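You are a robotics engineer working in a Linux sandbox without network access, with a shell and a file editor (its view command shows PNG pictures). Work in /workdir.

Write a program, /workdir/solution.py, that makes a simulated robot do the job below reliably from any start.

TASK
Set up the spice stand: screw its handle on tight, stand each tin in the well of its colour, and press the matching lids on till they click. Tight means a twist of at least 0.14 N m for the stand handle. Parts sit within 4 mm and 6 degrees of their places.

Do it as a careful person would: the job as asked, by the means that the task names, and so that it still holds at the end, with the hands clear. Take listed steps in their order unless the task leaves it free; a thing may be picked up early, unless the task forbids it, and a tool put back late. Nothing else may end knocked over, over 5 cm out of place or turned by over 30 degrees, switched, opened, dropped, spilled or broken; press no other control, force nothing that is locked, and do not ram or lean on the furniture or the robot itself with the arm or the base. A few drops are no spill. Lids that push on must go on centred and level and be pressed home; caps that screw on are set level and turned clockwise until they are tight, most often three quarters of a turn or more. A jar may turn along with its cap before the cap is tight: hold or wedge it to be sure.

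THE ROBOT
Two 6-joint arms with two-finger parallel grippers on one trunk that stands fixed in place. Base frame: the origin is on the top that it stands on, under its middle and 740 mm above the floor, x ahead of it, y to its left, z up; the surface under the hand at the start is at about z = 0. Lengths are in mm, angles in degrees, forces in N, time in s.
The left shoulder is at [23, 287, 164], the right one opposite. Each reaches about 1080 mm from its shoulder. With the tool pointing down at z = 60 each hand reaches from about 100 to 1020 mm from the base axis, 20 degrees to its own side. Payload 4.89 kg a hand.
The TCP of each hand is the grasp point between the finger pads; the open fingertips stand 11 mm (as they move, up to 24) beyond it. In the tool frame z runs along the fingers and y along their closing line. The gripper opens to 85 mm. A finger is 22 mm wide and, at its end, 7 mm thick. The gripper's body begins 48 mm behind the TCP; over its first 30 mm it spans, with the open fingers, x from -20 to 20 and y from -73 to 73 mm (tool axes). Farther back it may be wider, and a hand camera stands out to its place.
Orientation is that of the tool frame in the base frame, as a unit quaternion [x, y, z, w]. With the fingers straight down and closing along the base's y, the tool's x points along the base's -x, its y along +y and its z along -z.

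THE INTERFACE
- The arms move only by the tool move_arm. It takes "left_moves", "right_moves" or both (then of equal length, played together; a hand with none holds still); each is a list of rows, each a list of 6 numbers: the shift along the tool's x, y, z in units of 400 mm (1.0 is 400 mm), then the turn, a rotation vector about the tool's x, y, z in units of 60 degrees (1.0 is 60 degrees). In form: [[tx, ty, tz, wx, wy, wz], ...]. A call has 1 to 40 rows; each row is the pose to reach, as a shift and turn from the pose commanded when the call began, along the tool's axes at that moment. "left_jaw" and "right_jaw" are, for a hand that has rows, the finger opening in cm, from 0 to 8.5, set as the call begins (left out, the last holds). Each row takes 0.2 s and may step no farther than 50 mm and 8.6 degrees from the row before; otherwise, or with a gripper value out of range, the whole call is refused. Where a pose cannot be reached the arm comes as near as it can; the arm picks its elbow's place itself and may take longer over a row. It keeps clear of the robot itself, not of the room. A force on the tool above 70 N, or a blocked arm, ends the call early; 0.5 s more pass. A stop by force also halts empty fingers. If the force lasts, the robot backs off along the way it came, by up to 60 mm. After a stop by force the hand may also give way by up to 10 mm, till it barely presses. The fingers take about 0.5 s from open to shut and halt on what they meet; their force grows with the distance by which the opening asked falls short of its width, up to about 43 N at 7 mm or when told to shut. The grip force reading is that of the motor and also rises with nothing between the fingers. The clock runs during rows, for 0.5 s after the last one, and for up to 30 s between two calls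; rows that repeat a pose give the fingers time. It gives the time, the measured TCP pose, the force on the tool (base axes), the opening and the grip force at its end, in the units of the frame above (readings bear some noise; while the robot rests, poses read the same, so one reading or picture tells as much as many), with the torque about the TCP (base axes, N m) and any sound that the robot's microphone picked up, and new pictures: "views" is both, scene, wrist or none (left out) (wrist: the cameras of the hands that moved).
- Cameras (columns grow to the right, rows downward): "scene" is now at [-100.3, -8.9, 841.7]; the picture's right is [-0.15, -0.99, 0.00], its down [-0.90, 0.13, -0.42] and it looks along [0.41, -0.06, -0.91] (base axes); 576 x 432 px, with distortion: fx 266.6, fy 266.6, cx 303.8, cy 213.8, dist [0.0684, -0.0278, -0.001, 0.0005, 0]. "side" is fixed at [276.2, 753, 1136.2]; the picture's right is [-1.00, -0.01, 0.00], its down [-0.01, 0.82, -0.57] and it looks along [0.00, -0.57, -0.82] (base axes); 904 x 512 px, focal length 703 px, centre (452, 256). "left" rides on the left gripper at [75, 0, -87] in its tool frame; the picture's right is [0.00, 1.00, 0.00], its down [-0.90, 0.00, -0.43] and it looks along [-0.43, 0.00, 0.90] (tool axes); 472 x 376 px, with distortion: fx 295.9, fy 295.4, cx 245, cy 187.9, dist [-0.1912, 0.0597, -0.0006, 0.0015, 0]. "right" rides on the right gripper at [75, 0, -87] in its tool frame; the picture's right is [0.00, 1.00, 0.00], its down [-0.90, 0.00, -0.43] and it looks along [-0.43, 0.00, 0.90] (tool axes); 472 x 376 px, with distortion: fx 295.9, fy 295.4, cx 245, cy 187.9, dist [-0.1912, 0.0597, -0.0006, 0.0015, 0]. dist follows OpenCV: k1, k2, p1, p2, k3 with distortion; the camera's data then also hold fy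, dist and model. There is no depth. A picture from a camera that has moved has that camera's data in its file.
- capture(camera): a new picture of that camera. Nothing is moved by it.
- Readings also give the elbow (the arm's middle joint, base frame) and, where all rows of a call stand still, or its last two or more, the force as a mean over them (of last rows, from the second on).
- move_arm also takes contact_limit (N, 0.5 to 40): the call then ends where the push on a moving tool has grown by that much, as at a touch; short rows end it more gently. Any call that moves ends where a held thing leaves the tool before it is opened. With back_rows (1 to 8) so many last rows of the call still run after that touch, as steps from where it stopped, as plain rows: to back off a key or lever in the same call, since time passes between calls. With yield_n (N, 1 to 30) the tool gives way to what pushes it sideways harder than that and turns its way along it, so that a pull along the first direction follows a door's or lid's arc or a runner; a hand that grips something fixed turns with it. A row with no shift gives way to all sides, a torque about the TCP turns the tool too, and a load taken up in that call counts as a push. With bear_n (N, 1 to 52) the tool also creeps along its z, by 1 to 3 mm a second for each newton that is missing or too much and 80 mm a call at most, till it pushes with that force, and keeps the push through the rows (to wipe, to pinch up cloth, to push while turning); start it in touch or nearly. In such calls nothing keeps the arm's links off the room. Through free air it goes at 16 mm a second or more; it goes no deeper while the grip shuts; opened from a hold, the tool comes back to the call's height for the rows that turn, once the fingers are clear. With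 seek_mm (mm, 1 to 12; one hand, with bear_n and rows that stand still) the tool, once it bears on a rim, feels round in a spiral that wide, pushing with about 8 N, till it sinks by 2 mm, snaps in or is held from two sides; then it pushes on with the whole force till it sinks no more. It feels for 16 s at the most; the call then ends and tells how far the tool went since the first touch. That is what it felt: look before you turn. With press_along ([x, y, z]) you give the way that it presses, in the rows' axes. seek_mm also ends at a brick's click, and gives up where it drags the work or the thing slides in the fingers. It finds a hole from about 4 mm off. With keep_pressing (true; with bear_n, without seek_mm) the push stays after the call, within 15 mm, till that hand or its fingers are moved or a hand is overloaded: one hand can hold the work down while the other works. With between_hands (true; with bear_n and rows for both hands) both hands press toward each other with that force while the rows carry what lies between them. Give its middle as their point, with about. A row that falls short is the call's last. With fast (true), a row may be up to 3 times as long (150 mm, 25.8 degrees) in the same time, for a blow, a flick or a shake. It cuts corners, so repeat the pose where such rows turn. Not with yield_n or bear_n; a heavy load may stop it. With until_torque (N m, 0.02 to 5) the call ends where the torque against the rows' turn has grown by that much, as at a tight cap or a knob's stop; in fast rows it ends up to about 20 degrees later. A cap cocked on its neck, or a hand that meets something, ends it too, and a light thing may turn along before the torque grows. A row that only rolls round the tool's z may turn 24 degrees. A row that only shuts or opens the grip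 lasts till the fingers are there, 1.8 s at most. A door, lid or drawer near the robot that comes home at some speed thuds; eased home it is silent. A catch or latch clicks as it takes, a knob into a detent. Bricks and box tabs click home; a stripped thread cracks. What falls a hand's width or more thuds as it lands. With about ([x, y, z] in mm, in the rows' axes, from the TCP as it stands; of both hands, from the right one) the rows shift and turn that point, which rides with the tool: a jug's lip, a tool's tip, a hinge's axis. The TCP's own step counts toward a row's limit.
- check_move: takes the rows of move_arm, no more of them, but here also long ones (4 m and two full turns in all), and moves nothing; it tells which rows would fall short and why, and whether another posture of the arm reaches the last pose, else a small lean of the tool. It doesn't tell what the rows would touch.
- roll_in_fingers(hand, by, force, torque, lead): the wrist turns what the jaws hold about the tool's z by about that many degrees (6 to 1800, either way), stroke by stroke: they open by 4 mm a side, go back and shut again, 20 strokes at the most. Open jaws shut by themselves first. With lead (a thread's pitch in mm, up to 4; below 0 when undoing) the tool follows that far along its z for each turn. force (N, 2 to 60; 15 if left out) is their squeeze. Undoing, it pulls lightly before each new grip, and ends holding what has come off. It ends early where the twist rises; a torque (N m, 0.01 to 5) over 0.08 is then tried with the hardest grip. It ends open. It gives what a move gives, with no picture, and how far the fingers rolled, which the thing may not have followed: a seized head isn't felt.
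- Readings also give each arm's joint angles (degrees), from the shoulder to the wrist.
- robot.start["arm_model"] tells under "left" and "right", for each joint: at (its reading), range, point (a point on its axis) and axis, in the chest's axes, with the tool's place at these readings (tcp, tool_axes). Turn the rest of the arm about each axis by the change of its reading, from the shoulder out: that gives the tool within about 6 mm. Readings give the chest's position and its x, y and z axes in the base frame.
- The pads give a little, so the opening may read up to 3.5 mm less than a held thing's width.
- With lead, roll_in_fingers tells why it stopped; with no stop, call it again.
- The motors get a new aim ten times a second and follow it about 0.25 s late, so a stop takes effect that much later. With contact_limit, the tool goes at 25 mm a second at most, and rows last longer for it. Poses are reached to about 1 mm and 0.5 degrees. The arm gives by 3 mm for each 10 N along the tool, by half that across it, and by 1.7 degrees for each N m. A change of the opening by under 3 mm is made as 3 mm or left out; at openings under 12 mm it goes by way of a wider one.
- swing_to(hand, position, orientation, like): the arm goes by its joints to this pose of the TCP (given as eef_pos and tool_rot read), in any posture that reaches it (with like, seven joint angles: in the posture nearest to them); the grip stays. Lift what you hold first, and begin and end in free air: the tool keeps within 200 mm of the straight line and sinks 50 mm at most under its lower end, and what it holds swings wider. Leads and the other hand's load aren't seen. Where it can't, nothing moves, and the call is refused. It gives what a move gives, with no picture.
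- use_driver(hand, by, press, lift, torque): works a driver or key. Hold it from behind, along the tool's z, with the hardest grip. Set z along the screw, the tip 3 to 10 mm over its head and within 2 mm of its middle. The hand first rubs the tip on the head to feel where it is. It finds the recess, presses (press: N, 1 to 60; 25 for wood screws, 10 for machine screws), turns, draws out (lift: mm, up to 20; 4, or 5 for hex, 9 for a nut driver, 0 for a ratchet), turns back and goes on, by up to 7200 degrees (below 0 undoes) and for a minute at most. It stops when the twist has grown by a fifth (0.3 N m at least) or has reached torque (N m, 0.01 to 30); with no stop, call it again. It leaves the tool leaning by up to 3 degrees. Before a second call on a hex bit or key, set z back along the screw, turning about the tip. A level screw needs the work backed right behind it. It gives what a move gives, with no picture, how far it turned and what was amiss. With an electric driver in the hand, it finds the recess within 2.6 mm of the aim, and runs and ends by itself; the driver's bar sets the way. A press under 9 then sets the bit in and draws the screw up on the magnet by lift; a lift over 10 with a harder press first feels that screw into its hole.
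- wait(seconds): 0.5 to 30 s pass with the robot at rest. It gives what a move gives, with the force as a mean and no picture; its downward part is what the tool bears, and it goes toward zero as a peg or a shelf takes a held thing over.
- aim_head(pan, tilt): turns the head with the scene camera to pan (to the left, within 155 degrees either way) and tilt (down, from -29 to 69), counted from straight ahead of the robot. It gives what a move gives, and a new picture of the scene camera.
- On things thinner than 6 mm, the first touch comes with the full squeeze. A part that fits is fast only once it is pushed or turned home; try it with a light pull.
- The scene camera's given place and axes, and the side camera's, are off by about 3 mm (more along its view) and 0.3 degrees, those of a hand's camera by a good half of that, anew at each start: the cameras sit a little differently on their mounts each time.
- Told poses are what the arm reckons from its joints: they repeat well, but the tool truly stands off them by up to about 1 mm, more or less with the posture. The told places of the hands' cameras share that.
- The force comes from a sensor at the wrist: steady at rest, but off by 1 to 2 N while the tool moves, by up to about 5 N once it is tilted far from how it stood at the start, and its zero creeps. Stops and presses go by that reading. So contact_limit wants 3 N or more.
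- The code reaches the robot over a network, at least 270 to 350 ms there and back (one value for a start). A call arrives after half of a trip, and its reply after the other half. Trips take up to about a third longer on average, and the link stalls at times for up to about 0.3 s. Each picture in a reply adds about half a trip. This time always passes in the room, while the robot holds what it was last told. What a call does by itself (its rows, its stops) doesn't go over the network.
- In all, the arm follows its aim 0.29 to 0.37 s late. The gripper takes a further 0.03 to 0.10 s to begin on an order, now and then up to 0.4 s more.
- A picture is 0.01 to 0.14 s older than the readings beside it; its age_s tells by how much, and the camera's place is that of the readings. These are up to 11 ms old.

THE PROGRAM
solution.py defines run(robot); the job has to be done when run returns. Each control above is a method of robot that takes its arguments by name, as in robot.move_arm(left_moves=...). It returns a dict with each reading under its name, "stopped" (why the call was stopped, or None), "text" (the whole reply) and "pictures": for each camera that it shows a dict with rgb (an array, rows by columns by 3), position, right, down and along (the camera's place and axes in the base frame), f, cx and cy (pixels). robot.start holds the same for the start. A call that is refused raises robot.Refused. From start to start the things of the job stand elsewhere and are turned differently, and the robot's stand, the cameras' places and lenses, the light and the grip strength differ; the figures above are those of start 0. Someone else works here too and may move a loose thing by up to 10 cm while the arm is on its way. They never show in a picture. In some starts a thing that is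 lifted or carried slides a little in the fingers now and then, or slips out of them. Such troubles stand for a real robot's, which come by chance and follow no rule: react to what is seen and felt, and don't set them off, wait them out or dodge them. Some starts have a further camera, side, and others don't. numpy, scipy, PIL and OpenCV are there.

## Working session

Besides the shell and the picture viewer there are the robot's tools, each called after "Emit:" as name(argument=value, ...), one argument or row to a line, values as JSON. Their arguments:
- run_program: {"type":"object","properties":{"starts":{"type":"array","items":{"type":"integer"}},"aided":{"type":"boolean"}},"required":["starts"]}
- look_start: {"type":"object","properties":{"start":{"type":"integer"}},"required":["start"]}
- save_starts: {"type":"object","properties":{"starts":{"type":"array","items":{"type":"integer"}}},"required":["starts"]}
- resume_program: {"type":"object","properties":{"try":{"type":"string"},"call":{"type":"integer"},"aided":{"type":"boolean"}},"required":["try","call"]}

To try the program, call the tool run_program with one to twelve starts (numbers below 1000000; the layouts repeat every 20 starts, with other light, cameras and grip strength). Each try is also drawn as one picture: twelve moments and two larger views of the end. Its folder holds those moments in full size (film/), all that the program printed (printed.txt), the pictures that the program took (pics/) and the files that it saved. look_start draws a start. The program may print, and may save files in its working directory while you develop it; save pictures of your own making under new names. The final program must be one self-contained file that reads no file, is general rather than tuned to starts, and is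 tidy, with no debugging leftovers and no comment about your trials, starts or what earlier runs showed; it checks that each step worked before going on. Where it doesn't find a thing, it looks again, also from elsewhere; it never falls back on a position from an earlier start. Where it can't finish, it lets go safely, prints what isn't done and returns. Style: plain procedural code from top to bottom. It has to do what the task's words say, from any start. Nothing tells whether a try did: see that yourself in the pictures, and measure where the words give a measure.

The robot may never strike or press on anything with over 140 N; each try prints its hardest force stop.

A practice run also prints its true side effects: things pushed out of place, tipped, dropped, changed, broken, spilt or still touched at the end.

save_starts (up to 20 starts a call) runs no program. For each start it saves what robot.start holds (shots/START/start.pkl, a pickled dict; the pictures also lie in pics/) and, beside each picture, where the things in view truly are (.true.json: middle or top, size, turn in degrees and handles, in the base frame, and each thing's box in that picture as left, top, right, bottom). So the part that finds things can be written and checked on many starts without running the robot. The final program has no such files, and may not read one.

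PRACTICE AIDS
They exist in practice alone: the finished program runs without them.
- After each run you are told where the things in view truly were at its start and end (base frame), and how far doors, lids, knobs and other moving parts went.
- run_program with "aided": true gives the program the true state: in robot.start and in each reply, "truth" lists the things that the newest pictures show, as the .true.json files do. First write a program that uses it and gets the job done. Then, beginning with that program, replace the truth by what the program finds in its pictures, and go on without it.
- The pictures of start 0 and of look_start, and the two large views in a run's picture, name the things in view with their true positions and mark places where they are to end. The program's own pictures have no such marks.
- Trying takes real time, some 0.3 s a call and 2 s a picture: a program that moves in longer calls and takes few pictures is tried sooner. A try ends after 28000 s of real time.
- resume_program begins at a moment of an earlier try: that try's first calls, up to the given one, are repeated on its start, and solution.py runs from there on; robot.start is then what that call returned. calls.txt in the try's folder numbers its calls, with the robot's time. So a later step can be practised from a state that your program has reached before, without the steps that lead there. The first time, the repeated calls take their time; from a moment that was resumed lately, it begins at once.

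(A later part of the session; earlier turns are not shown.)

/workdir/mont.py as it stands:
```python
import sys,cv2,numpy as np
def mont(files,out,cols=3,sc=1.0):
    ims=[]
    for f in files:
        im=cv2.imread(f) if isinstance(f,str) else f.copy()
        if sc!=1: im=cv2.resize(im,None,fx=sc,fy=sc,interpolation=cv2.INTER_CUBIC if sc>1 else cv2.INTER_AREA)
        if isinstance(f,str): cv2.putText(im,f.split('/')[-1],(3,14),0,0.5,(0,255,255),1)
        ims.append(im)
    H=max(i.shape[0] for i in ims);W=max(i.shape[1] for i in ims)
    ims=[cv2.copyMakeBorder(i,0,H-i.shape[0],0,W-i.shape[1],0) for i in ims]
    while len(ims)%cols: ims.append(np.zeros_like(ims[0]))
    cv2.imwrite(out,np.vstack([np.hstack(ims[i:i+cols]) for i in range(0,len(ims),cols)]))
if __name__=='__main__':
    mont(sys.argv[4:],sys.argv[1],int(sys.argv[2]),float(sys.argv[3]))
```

```bash
cd /workdir && cat src/35_find.py; cat lib.py; cat t_find.py; cat build.sh
```

```text
# ---------------------------------------------------------------- finding things

def grid(xs, ys):
    x, y = np.meshgrid(xs, ys, indexing='ij')
    return np.stack([x, y, 0 * x], -1).reshape(-1, 3).astype(float)


def softened(views, blur):
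    """The views with their edges smeared over about so many mm of the table."""
    return [dict(view, edges=cv2.GaussianBlur(view['edges'] * view['clear'][..., None], (0, 0),
                                              blur * view['focal'][0] / view['pose'][2, 3])) for view in views]


def agreement(thing, views, shifts, step):
    """For each shift of the thing: the length of its lines that edges bear out, and the length in view."""
    borne, seen = np.zeros((2, len(shifts)))
    for view in views:
        points, across, length = lines_of(thing, view, step)
        pixels = project(view, points)
        nx, ny = unit(project(view, points + across) - pixels).T
        if np.abs(shifts).max() < 50:
            slope = project(view, thing['at'] + np.eye(3)) - project(view, thing['at'])
            pixels = pixels + (shifts @ slope)[:, None]
        else:
            pixels = project(view, points + shifts[:, None])
        clear = sample(view['clear'], pixels) * length
        edges = sample(view['edges'], pixels)
        borne += dot(clear, edges[..., 0] * (nx * nx - ny * ny) + edges[..., 1] * 2 * nx * ny)
        seen += clear.sum(-1)
    return borne, seen


def support(thing, views):
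    """The share of the thing's lines that edges bear out, and the length of line in view."""
    borne, seen = agreement(thing, views, np.zeros((1, 3)), 3)
    return borne[0] / max(seen[0], 1), seen[0]


def sweep_for(thing, views, shifts, yaws, blur):
    """The best of these shifts and turns of a thing that stands flat."""
    soft = softened(views, blur)
    scores = [agreement(dict(thing, yaw=yaw), soft, shifts, 4 * blur)[0] for yaw in yaws]
    best, k = np.unravel_index(np.argmax(scores), np.shape(scores))
    return dict(thing, at=thing['at'] + shifts[k], yaw=yaws[best])


def find_flat(kind, at, views, reach_x, reach_y, yaws):
    """Find the board, the leaflet or the stand within reach of a place."""
    thing = {'kind': kind, 'at': np.array(at, float), 'axis': Z, 'yaw': 0.0}
    thing = sweep_for(thing, views, grid(np.arange(-reach_x, reach_x + 1, 8), np.arange(-reach_y, reach_y + 1, 8)), yaws, 6)
    near = np.arange(-12, 13, 3)
    thing = sweep_for(thing, views, grid(near, near), thing['yaw'] + np.linspace(-1, 1, 7) * (yaws[1] - yaws[0]), 2.5)
    return fit(thing, views, STANDING)


def rest_heights(job, part, shifts):
    """How far the part has to rise at each shift to rest on the table or the board."""
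    ring = heading(np.arange(0, 360, 22.5))
    points = apply(pose_of(part), np.vstack([ring * r + Z * h for h, r in OUTLINE[part['kind']]])) + shifts[:, None]
    return (ground(job, points) - points[..., 2]).max(-1)


def ways_to_lie(kind):
    rings = {'tin': ((0, 360, 360), (18, 360, 45), (90, 180, 15)), 'lid': ((0, 360, 360), (20, 360, 45)),
             'handle': ((0, 360, 360), (90, 360, 10))}[kind]
    return [heading(yaw) * np.sin(np.radians(tilt)) + Z * np.cos(np.radians(tilt))
            for tilt, span, step in rings for yaw in range(0, span, step)]


def levelled(job, part):
    """The part standing or lying level on the ground, whichever it is nearer to."""
    upright = abs(part['axis'][2]) > 0.7
    axis = Z * np.sign(part['axis'][2]) if upright else unit(part['axis'] * [1, 1, 0])
    height = HEIGHT[part['kind']] / 2 if upright else RADIUS[part['kind']] - (part['kind'] == 'handle')
    centre = middle(part) * [1, 1, 0] + Z * (ground(job, middle(part)) + height)
    return dict(part, at=centre - axis * HEIGHT[part['kind']] / 2, axis=axis)


def settle(job, part, views):
    """Fit a loose part, as level unless it shows otherwise; that takes less showing at the board's edge."""
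    loose = fit(part, views, LOOSE)
    level = fit(levelled(job, loose), views, STANDING)
    gaps = gap_to_board(job['board'], part_balls(loose)[:, :3])
    doubt = 0.01 if gaps.min() < 2 and gaps.max() > -2 else 0.15
    return loose if support(loose, views)[0] > support(level, views)[0] + doubt else level


def try_kind(job, kind, spot, views, soft):
    """The pose near this spot in which a part of this kind suits the pictures best."""
    near = np.arange(-12, 13) * 3.0 if kind == 'handle' else np.arange(-7, 8) * 3.0
    shifts, guesses = grid(near, near), []
    for axis in ways_to_lie(kind):
        part = {'kind': kind, 'at': spot - axis * HEIGHT[kind] / 2, 'axis': axis}
        part['at'] = part['at'] + Z * rest_heights(job, part, shifts[:1] * 0)[0]
        if abs(gap_to_board(job['board'], spot)) < 70:
            shifts[:, 2] = rest_heights(job, part, shifts * [1, 1, 0])
        elif 0.5 < axis[2] < 1:
            continue
        borne, seen = agreement(part, soft, shifts, 6)
        score = borne - 0.15 * seen
        guesses.append((score.max(), dict(part, at=part['at'] + shifts[score.argmax()])))
    best = [part for _, part in sorted(guesses, key=lambda guess: -guess[0])[:2]]
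    if kind == 'handle':
        best += [reversed_part(part) for part in best if part['axis'][2] < 0.5]
    return max((settle(job, part, views) for part in best), key=lambda part: evidence(part, views))


def unlike(rgb, tint):
    """How far a colour lies from a tint, in units of the usual spread; nothing if it wasn't seen."""
    if rgb is None:
        return 0.0
    light = rgb.mean()
    own = np.log(light + 1e-3), (rgb[0] - rgb[1]) / (light + 0.15), (rgb[1] - rgb[2]) / (light + 0.15)
    return np.linalg.norm((np.array(own) - tint) / TINT_SPREAD)


def likeness(part, views):
    """How well the pictures bear out the part, and the length of its lines in view. The handle's brass foot counts too."""
    share, seen = support(part, views)
    foot = side_colour(part, views, (2, 3.5, 5)) if part['kind'] == 'handle' else None
    return share if foot is None else share + 0.1 * np.clip(2.6 - unlike(foot, BRASS), -1.2, 1), seen


def evidence(part, views):
    share, seen = likeness(part, views)
    return (share - 0.22) * seen


def on_the_table(job, views, known):
    """The views with the leaflet, the stand and the known parts blanked out."""
    leaflet = np.array([(x, y, z) for x, z in ((0, 0), (LEAFLET_LEAN, LEAFLET_TOP), (LEAFLET_DEPTH, 0)) for y in (-LEAFLET_HALF, LEAFLET_HALF)])
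    leaflet = apply(pose_of(job['leaflet']), straight_lines(leaflet[[0, 1, 3, 2, 0, 4, 2, 3, 5, 1]], 30)[0])
    stand = job['stand']['at'] + np.vstack([heading(np.arange(0, 360, 10)) * STAND_RADIUS + Z * z for z in (0, 22)])
    views = [clear_of(view, known) for view in views]
    for view in views:
        cover(view, view['clear'], leaflet, 4)
        cover(view, view['clear'], stand, 3)
    return views


def plan_map(job, views, layer, height):
    """The mean over the views of a layer of their pictures, laid out over the table; also the cells' places."""
    cells = job['board']['at'] + grid(np.arange(-360, 340, CELL), np.arange(-760, 760, CELL)).reshape(700 // CELL, -1, 3)
    total, count = 0, 0
    for view in views:
        pixels = project(view, cells + height * Z)
        clear = sample(view['clear'], pixels)
        total, count = total + clear * sample(layer(view).astype(np.float32), pixels), count + clear
    return (total / (count + 0.3)).astype(np.float32), cells


def disc(radius):
    return cv2.getStructuringElement(cv2.MORPH_ELLIPSE, (2 * round(radius / CELL) + 1,) * 2)


def greenness(view):
    rgb = cv2.GaussianBlur(view['rgb'], (0, 0), 1) / view['white']
    return rgb[..., 1] > 1.12 * rgb[..., 0]


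def find_cloth(job, views):
    """The napkin, as upright rods to keep clear of."""
    green, cells = plan_map(job, views, greenness, 15)
    area = cv2.morphologyEx(((green > 0.35) & (gap_to_board(job['board'], cells) > 0)).astype(np.uint8), cv2.MORPH_CLOSE, disc(16))
    _, labels, stats, _ = cv2.connectedComponentsWithStats(area)
    area = area * (stats[labels, cv2.CC_STAT_AREA] * CELL ** 2 > 6000)
    depth, rods = cv2.distanceTransform(area, cv2.DIST_L2, 5) * CELL, []
    while depth.max() > 6:
        at, radius = cells.reshape(-1, 3)[depth.argmax()], depth.max()
        rods.append(rod(at, at + Z * min(20 + 1.5 * radius, 80), radius + 2))
        depth[np.linalg.norm(cells - at, axis=-1) < radius + 8] = 0
    return rods


def busyness(view):
    """How much the edges differ from the grain of the surface around them."""
    clear = view['clear'].astype(np.float32)
    grain = cv2.blur(view['edges'] * clear[..., None], (61, 61)) / (cv2.blur(clear, (61, 61))[..., None] + 1e-3)
    return np.linalg.norm(cv2.GaussianBlur(view['edges'], (0, 0), 1.5) - grain, axis=-1) ** 2


def find_parts(job, views):
    """The parts that lie about, apart from the known ones."""
    views = on_the_table(job, views, job['parts'].values())
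    bare = [dict(view, clear=view['clear'].copy()) for view in views]
    for view in bare:
        outline = project(view, lines_of(job['board'], view, 20)[0]).clip(-2000, 2000)
        cv2.polylines(view['clear'], [outline.round().astype(np.int32)], True, 0, int(7000 / view['pose'][2, 3] / 2) + 4)
    busy, cells = plan_map(job, bare, busyness, 20)
    if job['clutter']:
        busy[gap_to_rods(cells + 10 * Z, np.array(job['clutter'])) < 14] = 0
    found, misses = [], 0
    while misses < 10:
        level = cv2.filter2D(busy, -1, disc(32) / disc(32).sum())
        spot = cells.reshape(-1, 3)[level.argmax()]
        if level.max() < 0.025:
            break
        near = sorted(views, key=lambda view: -glimpse(view, spot))[:4]
        near = [view for view in near if glimpse(view, spot) > 0]
        soft = softened(near, 1.8)
        part = max((try_kind(job, kind, spot, near, soft) for kind in HEIGHT), key=lambda part: evidence(part, near))
        busy[np.linalg.norm(cells - spot, axis=-1) < 22] = 0
        share, seen = likeness(part, near)
        if share > 0.35 and seen > 110 * min(len(views), 2):
            found.append(part)
            busy[gap_to_rods(cells + middle(part)[2] * Z, np.array(part_rods(part))) < 20] = 0
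            views = [clear_of(view, [part]) for view in views]
        else:
            misses += 1
    return found


def glimpse(view, spot):
    """How well the view shows the surroundings of a spot."""
    points = spot + 20 * Z + np.vstack([heading(np.arange(0, 360, 30)) * r for r in (10, 35)])
    return sample(view['clear'], project(view, points)[None]).mean() / np.linalg.norm(spot - view['pose'][:3, 3])


def board_white(job, view):
    """The board's colour in this view, to judge other colours by."""
    points = apply(pose_of(job['board']), grid(np.arange(-140, 141, 14), np.arange(-340, 341, 14)) + BOARD_TOP * Z)
    pixels = project(view, points)[None]
    colours = sample(view['rgb'], pixels)[sample(view['clear'], pixels) > 0]
    colours = colours[(colours.min(-1) > 0.7 * colours.max(-1)) & (colours.max(-1) > 90)]
    return np.median(colours, 0) if len(colours) > 20 else job['white'][view['hand']]


def unhidden(job, views, part):
    """The views with the known parts blanked out that are nearer to the camera than this one."""
    others = [other for other in job['parts'].values() if np.linalg.norm(middle(other) - middle(part)) > 12]
    return [clear_of(view, [other for other in others if np.linalg.norm(middle(other) - view['pose'][:3, 3])
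                            < np.linalg.norm(middle(part) - view['pose'][:3, 3])]) for view in views]


def colour_costs(part, views):
    """For each colour, how unlike it a tin or a lid looks."""
    face = face_colour(top_of(part), part['axis'], views)
    if part['kind'] == 'lid':
        face = face_colour(part['at'], -part['axis'], views) if face is None else face
        return np.array([unlike(face, PAINT[colour]) for colour in COLOURS])
    band = side_colour(part, views, (19, 23, 27, 31, 35))
    weight = 1.0 if band is None else 0.4 * (part['axis'][2] > 0.7)
    return np.array([unlike(band, PAINT[colour]) + weight * unlike(face, SPICE[colour]) for colour in COLOURS]) / (weight + (band is not None))


def right_way_round(part, name, views):
    """The tin with its top at the end that shows spice rather than steel."""
    if part['kind'] != 'tin':
        return part
    spicy = []
    for at, normal in ((top_of(part), part['axis']), (part['at'], -part['axis'])):
        face = face_colour(at, normal, views)
        spicy.append(min(unlike(face, tint) for tint in STEEL) - unlike(face, SPICE[name.split()[0]]))
    return reversed_part(part) if spicy[1] - spicy[0] > (1.2 if part['axis'][2] > 0.7 else 0.3) else part


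def name_parts(job, views, found, names):
    """Enter the found parts under those of the names that suit them best."""
    costs = np.full((len(found), len(names)), 99.0)
    for k, part in enumerate(found):
        mine = unhidden(job, views, part)
        colours = colour_costs(part, mine) if part['kind'] != 'handle' else None
        for j, name in enumerate(names):
            if kind_of(name) == part['kind']:
                costs[k, j] = 0 if colours is None else colours[COLOURS.index(name.split()[0])]
                costs[k, j] += 8 * max(0.5 - likeness(part, mine)[0], 0) + (name in job['parts'])
    for k, j in zip(*linear_sum_assignment(np.minimum(costs, 4.5))):
        if costs[k, j] < 4.5:
            job['parts'][names[j]] = right_way_round(found[k], names[j], views)


def take_stock(job, views):
    """Forget the loose parts that are no longer where they were, and look for those that are missing."""
    unsure = []
    for name in NAMES:
        part = job['parts'].get(name)
        if name in job['placed'] or name == job['held']:
            continue
        if part is not None:
            mine = unhidden(job, views, part)
            share, seen = likeness(part, mine)
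            if seen > 120 and share < 0.33:
                job['parts'][name] = settle(job, part, mine)
                if likeness(job['parts'][name], mine)[0] < 0.3:
                    del job['parts'][name]
        if name not in job['parts'] or seen < 120:
            unsure.append(name)
    if any(name not in job['parts'] for name in unsure):
        name_parts(job, views, find_parts(job, views), unsure)


def find_stand(job, views, near, reach):
    """The stand, turned so that its wells have the colours that are seen."""
    stand = find_flat('stand', near, views, reach, reach, np.arange(0, 60, 12.0))
    floors = [face_colour(well(stand, colour), Z, views) for colour in COLOURS]
    costs = [sum(unlike(floors[(k + turns) % 6], PAINT[colour]) for k, colour in enumerate(COLOURS)) for turns in range(6)]
    return dict(stand, yaw=stand['yaw'] - 60 * int(np.argmin(costs)))


def follow_stand(job, stand):
    """Note the stand's new place; what is on it has gone with it."""
    motion = pose_of(stand) @ np.linalg.inv(pose_of(job['stand']))
    job['stand'] = stand
    for name in job['placed']:
        job['parts'][name] = moved(motion, job['parts'][name])


def in_hand(view, part):
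    """The pose of a held part, which may have slid or swivelled between the pads."""
    tool, near = view['tool'], np.arange(-12, 12.1, 1.5)
    shifts = grid(near, near)[:, [0, 2, 1]] @ tool[:3, :3].T
    soft = [dict(view, edges=cv2.GaussianBlur(view['edges'], (0, 0), 2))]
    guesses = []
    for swivel in range(-20, 21, 5):
        guess = moved(tool @ turn(Y, swivel) @ np.linalg.inv(tool), part)
        score = agreement(guess, soft, shifts, 4)[0]
        guesses.append((score.max(), dict(guess, at=guess['at'] + shifts[score.argmax()])))
    slid = fit(max(guesses, key=lambda guess: guess[0])[1], [view], (4, 1, 4, 0.3, 6, 0.3), axes=tool)
    steady = fit(part, [view], (2, 1, 0.4, 0.2, 0.5, 0.2), axes=tool)
    return slid if support(slid, [view])[0] > support(steady, [view])[0] + 0.03 else steady
import json,glob,sys,time,os
import dev
from mont import mont
SRC=['10_head','20_arm','30_see','35_find','40_plan','50_work']
for _f in SRC:
    if os.path.exists(f'/workdir/src/{_f}.py'): exec(compile(open(f'/workdir/src/{_f}.py').read(),_f,'exec'))
def fake_job():
    now={}
    job={'now':now,'mount':{h:np.eye(4) for h in SIDE},'clutter':[],'parts':{},'stand':None,'board':None,'leaflet':None,'placed':set(),'held':None,'load':dict.fromkeys(SIDE),'last':{}}
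    for h in SIDE: set_pose(job,h,shift(SHOULDER*[1,SIDE[h],0])@turn(Z,25 if h=='left' else -15)@shift([380,-134*SIDE[h],370])@turn(Y,180),85.2)
    return job
def set_pose(job,h,P,w):
    job['now'][h+'_eef_pos']=P[:3,3]; job['now'][h+'_tool_rot']=Rotation.from_matrix(P[:3,:3]).as_quat(); job['now'][h+'_gripper_width']=w
def file_view(job,f,w=85.2):
    h='left' if 'left' in os.path.basename(f) else 'right'
    job['now'][h+'_gripper_width']=w
    v=view_of(job,h,dev.load(f)); v['file']=f; return v
def dataset(s):
    d=f'/workdir/runs/009_start{s}' if s<10 else f'/workdir/runs/010_start{s+20}'
    log=json.load(open(d+'/log.json')); fs=[f for f in sorted(glob.glob(d+'/pics/*.png')) if '000_' not in f]
    job=fake_job(); views=[]; T={}
    for l,f in zip(log,fs):
        if l['hand']=='right': set_pose(job,'left',shift(SHOULDER*[1,1,0])@turn(Z,25)@shift([380,-134,330])@turn(Y,180),85)
        v=file_view(job,f,l['w']); v['reading']=np.array(l['pose']); views.append(v)
        for t in l['truth']: T[t['name']]=t
    return job,views,T
def draw(view,things,sc=2,step=3,box=None,mask=True):
    im=view['rgb'][...,::-1].copy()
    if mask: im[view['clear']==0]=im[view['clear']==0]*.6+[70,0,0]
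    im=cv2.resize(np.clip(im,0,255).astype(np.uint8),None,fx=sc,fy=sc,interpolation=cv2.INTER_CUBIC)
    for t in things:
        P=lines_of(t,view,step)[0]
        for p in (project(view,P)+.5)*sc-.5:
            cv2.circle(im,tuple((p*16).round().astype(int)),12,(255,255,0),-1,cv2.LINE_AA,4)
    if box is not None:
        x,y,w,h=[int(b*sc) for b in box]; im=cv2.copyMakeBorder(im,400,400,400,400,0)[max(y+400,0):y+400+h,max(x+400,0):x+400+w]
    return im
def around(view,t,sc=3,size=130,**k):
    c=project(view,middle(t) if t['kind'] in HEIGHT else t['at']); return draw(view,[t],sc,box=(c[0]-size/2,c[1]-size/2,size,size),**k)
def true_stand(T):
    return {'kind':'stand','at':np.array(T['spice stand']['centre'],float)-20*Z,'axis':Z,'yaw':T['spice stand']['yaw']+180}
def rms(views,thing):
    m,w=[np.concatenate(a) for a in zip(*(measure(v,thing,2)[3:] for v in views))]
    return np.sqrt((w*np.minimum(m*m,1)).sum()/w.sum())
def ringmap(pairs,hs,rs,test=None):
    """mean edge strength on circles (h,r); pairs of (view,pose); test(out,eye)->bool picks the arc"""
    tot=np.zeros((len(hs),len(rs))); n=np.zeros_like(tot)
    out=heading(np.arange(0,360,4.))
    for v,pose in pairs:
        eye=(v['pose'][:3,3]-pose[:3,3])@pose[:3,:3]
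        o=out[test(out,eye)] if test else out
        if not len(o): continue
        P=hs[:,None,None,None]*Z+rs[None,:,None,None]*o
        A=unit(np.cross(np.cross(Z,o),P-eye))
        px=project(v,apply(pose,P.reshape(-1,3))).reshape(P.shape[:-1]+(2,)); nn=unit(project(v,apply(pose,(P+A).reshape(-1,3))).reshape(px.shape)-px)
        s=sample(v['slopes'],px); ov=s[...,:3]*nn[...,:1]+s[...,3:]*nn[...,1:]
        st=np.sqrt(np.maximum(2*dot(ov,ov)-dot(s,s),0)); c=sample(v['clear'],px)
        tot+=(c*st/(st+15)).sum(-1); n+=c.sum(-1)
    return tot/np.maximum(n,1)
def heat(m,hs,rs,sc,title=''):
    im=cv2.applyColorMap((255*m/m.max()).astype(np.uint8)[::-1],cv2.COLORMAP_TURBO); im=cv2.resize(im,None,fx=sc,fy=sc,interpolation=cv2.INTER_NEAREST)
    for i,h in enumerate(hs):
        if abs(h-round(h/2)*2)<1e-6: y=int((len(hs)-1-i+.5)*sc); cv2.line(im,(0,y),(im.shape[1],y),(90,90,90),1); cv2.putText(im,'%d'%round(h),(0,y),0,.4,(255,255,255))
    for i,r in enumerate(rs):
        if abs(r-round(r/2)*2)<1e-6: x=int((i+.5)*sc); cv2.line(im,(x,0),(x,im.shape[0]),(90,90,90),1); cv2.putText(im,'%d'%round(r),(x,im.shape[0]-3),0,.4,(255,255,255))
    cv2.putText(im,title,(25,12),0,.45,(255,255,255)); return im
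def calibrated(s):
    job,V,T=dataset(s)
    for h,vs in (('left',V[2:6]),('right',V[8:12])):
        job['stand']=true_stand(T); job['stand']=calibrate(job,h,vs)
    for v in V: v['pose']=v['told']@job['mount'][v['hand']]
    return job,V,T
def short(n): return n.replace(' spice tin',' tin').replace(' tin lid',' lid').replace('stand handle','handle')
def true_parts(T):
    return {short(n):{'kind':short(n).split()[-1],'c':np.array(t['centre'],float),'tilt':t['tilt'],'yaw_':t['yaw']} for n,t in T.items() if short(n).split()[-1] in HEIGHT}
def upright(p): return {'kind':p['kind'],'at':p['c']-Z*HEIGHT[p['kind']]/2,'axis':Z}
FLAT=[10,10,.01,.001,.001,.001]
def surveyed(s):
    job,V,T=calibrated(s); S=V[:3]+V[6:9]
    job['board']=b=find_flat('board',(340,0,0),S,96,160,np.arange(-6,7,2.))
    job['leaflet']=dict(find_flat('leaflet',b['at']+188*X,S,16,160,np.arange(-9,10,3.)),half=210)
    job['white']={h:np.full(3,190.) for h in SIDE}
    for v in V: v['white']=board_white(job,v)
    job['clutter']=find_cloth(job,on_the_table(job,S,[]))
    return job,V,T
exec(open('/workdir/lib.py').read())
import pickle
from multiprocessing import Pool
cv2.setNumThreads(1)
def one(s):
    job,V,T=surveyed(s); P=true_parts(T); S=V[:3]+V[6:9]; t0=time.time()
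    st=find_stand(job,S,job['board']['at']+10*Z,136); out=[]
    if abs((st['yaw']-job['stand']['yaw']+180)%360-180)>3: out.append('STAND YAW')
    take_stock(job,S); t=time.time()-t0
    for n,p in P.items():
        f=job['parts'].get(n)
        if f is None: out.append(f'MISS {n} {p["c"]} {p["tilt"]}'); continue
        e=np.linalg.norm(middle(f)-p['c']); tl=angle(f['axis'],Z)
        if e>4.5 or abs(tl-p['tilt'])>15: out.append(f"{n} e{e:.0f} t{tl:.0f}/{p['tilt']}")
    pickle.dump(job,open(f'/tmp/J{s}.pk','wb'))
    for h in SIDE: set_pose(job,h,parking_pose(h,0),85)
    for n in NAMES:
        f=job['parts'].pop(n,None)
        if f is None: continue
        for sl in (0,)*bool(f['axis'][2]>.7)+slants_for(f):
            ch=plan_grasp(job,n,f,sl,hands_for(f['at']))[2]
            if ch: break
        if not ch: out.append(f'NO GRASP {n} {middle(f).round()} {f["axis"].round(1)}')
        elif sl not in(0,60) or ch[0][0]!=hands_for(f['at'])[0] or ch[0][1]: out.append(f'{n}@{sl}:{ch[0][0]}{ch[0][1]}')
    return f"{s} {t:.0f}s | "+'; '.join(out)
with Pool(2) as p: print(*p.map(one,range(20)),sep='\n')
#!/bin/bash
# build.sh [debug [extra.py]]
cd /workdir
python3 - "$@" <<'P'
import sys
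parts=[open(f'src/{n}.py').read().strip('\n') for n in ('10_head','20_arm','30_see','35_find','40_plan','50_work')]
if len(sys.argv)>1: parts.append(open('src/90_debug.py').read().strip('\n'))
for f in sys.argv[2:]: parts.append(open(f).read())
open('solution.py','w').write('\n\n\n'.join(parts)+'\n')
P
python3 -m py_compile solution.py && wc -l solution.py
```

```bash
cd /workdir && ./build.sh debug && cat last.sh
```

```text
1576 solution.py
d=$(ls -d /workdir/runs/* | tail -${1:-1} | head -1); echo $d
```

Emit:
run_program(
  starts=[0],
  aided=true,
)

```text
start 0: the program ran to its end; ended at 1286 s after 973 calls; force stops 0; side effects: none; picture: runs/013_start0/film.png
truly, at the start (base frame, mm): spice stand middle [290.0, -36.0, 30.0], turned -91.0 degrees; yellow spice tin middle [426.0, 317.0, 32.0], turned -115.0 degrees; red spice tin middle [296.0, 299.0, 36.0], turned -108.0 degrees; green spice tin middle [376.0, 215.0, 36.0], turned -50.0 degrees; white spice tin middle [119.0, 196.0, 23.0], turned 96.0 degrees; black spice tin middle [393.0, 115.0, 36.0], turned -119.0 degrees; purple spice tin middle [313.0, 131.0, 36.0], turned -91.0 degrees; yellow tin lid middle [382.0, -390.0, 17.0], turned -73.0 degrees; red tin lid middle [468.0, -341.0, 14.0], turned 44.0 degrees; green tin lid middle [337.0, -205.0, 17.0], turned 13.0 degrees; white tin lid middle [431.0, -219.0, 17.0], turned 98.0 degrees; black tin lid middle [226.0, -292.0, 17.0], turned 31.0 degrees; purple tin lid middle [309.0, -296.0, 17.0], turned 89.0 degrees; stand handle middle [249.0, -416.0, 21.0], turned -156.0 degrees; spice stand leaflet middle [581.0, -29.0, 133.0], turned -91.0 degrees; white prep board middle [311.0, -49.0, 5.0], turned -91.0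 degrees
truly, at the end (base frame, mm): spice stand middle [290.0, -37.0, 30.0], turned -95.0 degrees; yellow spice tin middle [283.0, -107.0, 48.0], turned -161.0 degrees; red spice tin middle [349.0, -79.0, 48.0], turned 166.0 degrees; green spice tin middle [356.0, -7.0, 48.0], turned -53.0 degrees; white spice tin middle [119.0, 196.0, 23.0], turned 96.0 degrees; black spice tin middle [231.0, 4.0, 48.0], turned 144.0 degrees; purple spice tin middle [225.0, -67.0, 48.0], turned -123.0 degrees; yellow tin lid middle [283.0, -107.0, 70.0], turned -113.0 degrees; red tin lid middle [400.0, -201.0, 17.0], turned 77.0 degrees; green tin lid middle [356.0, -7.0, 70.0], turned 46.0 degrees; white tin lid middle [326.0, 175.0, 17.0], turned 119.0 degrees; black tin lid middle [231.0, 4.0, 70.0], turned 54.0 degrees; purple tin lid middle [225.0, -67.0, 71.0], turned -118.0 degrees; stand handle middle [290.0, -37.0, 83.0], turned -28.0 degrees; green napkin middle [288.0, -614.0, 23.0], its own corners [[303.0, -617.0, 1.0], [321.0, -510.0, 1.0], [256.0, -545.0, 14.0], [271.0, -733.0, 1.0]], 23% lying open
 [-0.  -1.2 -0.3] swivel 0.2 0.68 [350.6, -348.4, 47.6] tilt 0
[907 1180s] pick purple lid 0 right 50.9
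[912 1185s]  in hand [ 1.2  0.7 -0.2] swivel 0.4 0.69 [228.3, -67.5, 136.4] tilt 0
[912 1185s]  seat True [226.1 -66.2  63. ] stand [290.8 -35.6  10. ] -275.2 0.88
[914 1187s]  in hand [-0.1  0.   4.1] swivel 22.6 0.72 [225.9, -65.8, 87.4] tilt 23
[914 1187s]  seat True [226.4 -66.1  63. ] stand [290.8 -35.5  10. ] -275.4 0.87
[919 1197s]     ! move_arm ['stopped in row 5 (right hand): TOUCH'] [217.6, -69.4, 92.1] F [-0.6, -0.3, 0.1] Mz 0.0 w 50.9
[919 1197s]  short 3.9 off [1.2 0.2] F [-0.6, -0.3, 0.1]
[924 1206s]  in place purple lid False [226.9, -66.4, 70.0] tilt 0 0.68 true [225.0, -67.0, 71.0] 0
[924 1206s] == put_on purple lid FAILED
[928 1214s]  examine black lid True ('[227.4, -291.1, 17.0] tilt 0', 0.7) true [226.0, -292.0, 17.0] 0
[930 1216s]  examine black lid True ('[227.1, -291.0, 17.0] tilt 0', 0.69) true [226.0, -292.0, 17.0] 0
[935 1224s]  in hand [0.6 0.3 0.7] swivel 3.0 0.73 [226.2, -291.9, 46.3] tilt 3
[935 1224s] pick black lid 60 right 49.7
[938 1229s]  in hand [1.5 0.7 0.6] swivel 0.5 0.84 [325.0, -323.5, 43.3] tilt 0
[941 1235s]     ! move_arm ['stopped in row 7 (right hand): TOUCH'] [334.8, -343.1, 34.4] F [0.3, 0.4, -0.1] Mz 0.09 w 49.7
[943 1238s] set down [ 361. -390.   60.]
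[946 1242s]  examine black lid True ('[325.2, -324.5, 17.0] tilt 0', 0.75) true [324.0, -325.0, 17.0] 0
[948 1244s]  examine black lid True ('[325.2, -324.5, 17.0] tilt 0', 0.73) true [324.0, -325.0, 17.0] 0
[953 1252s]  in hand [ 0.3  0.7 -0.7] swivel 0.3 0.71 [324.6, -323.5, 47.8] tilt 0
[953 1252s] pick black lid 0 right 50.9
[958 1260s]  in hand [ 0.3 -1.9 -0.1] swivel 0.1 0.6 [234.1, 4.1, 137.1] tilt 0
[958 1260s]  seat True [232.    4.4  63. ] stand [290.9 -35.9  10. ] -275.2 0.88
[960 1262s]  in hand [-0.2 -0.1 -0.2] swivel 0.2 0.59 [232.5, 5.0, 90.2] tilt 0
[960 1262s]  seat True [232.    4.3  63. ] stand [290.9 -35.9  10. ] -275.2 0.88
[965 1272s]     ! move_arm ['stopped in row 7 (right hand): TOUCH'] [230.9, 4.6, 87.9] F [-0.2, -0.7, 0.8] Mz 0.01 w 50.9
[965 1272s]  short 2.2 off [ 0.  -0.2] F [-0.2, -0.7, 0.8]
[966 1275s]     ! move_arm ['heard: snap', 'stopped in row 13 (right hand): TOUCH'] [231.1, 5.0, 86.4] F [-0.5, -0.2, 1.3] Mz 0.02 w 50.4
[970 1280s]  in place black lid True [231.9, 4.8, 70.0] tilt 0 0.64 true [231.0, 4.0, 70.0] 0
[970 1280s] == put_on black lid True
Not done: white tin, white lid, red lid, purple lid
[973 1286s] cpu 40
```

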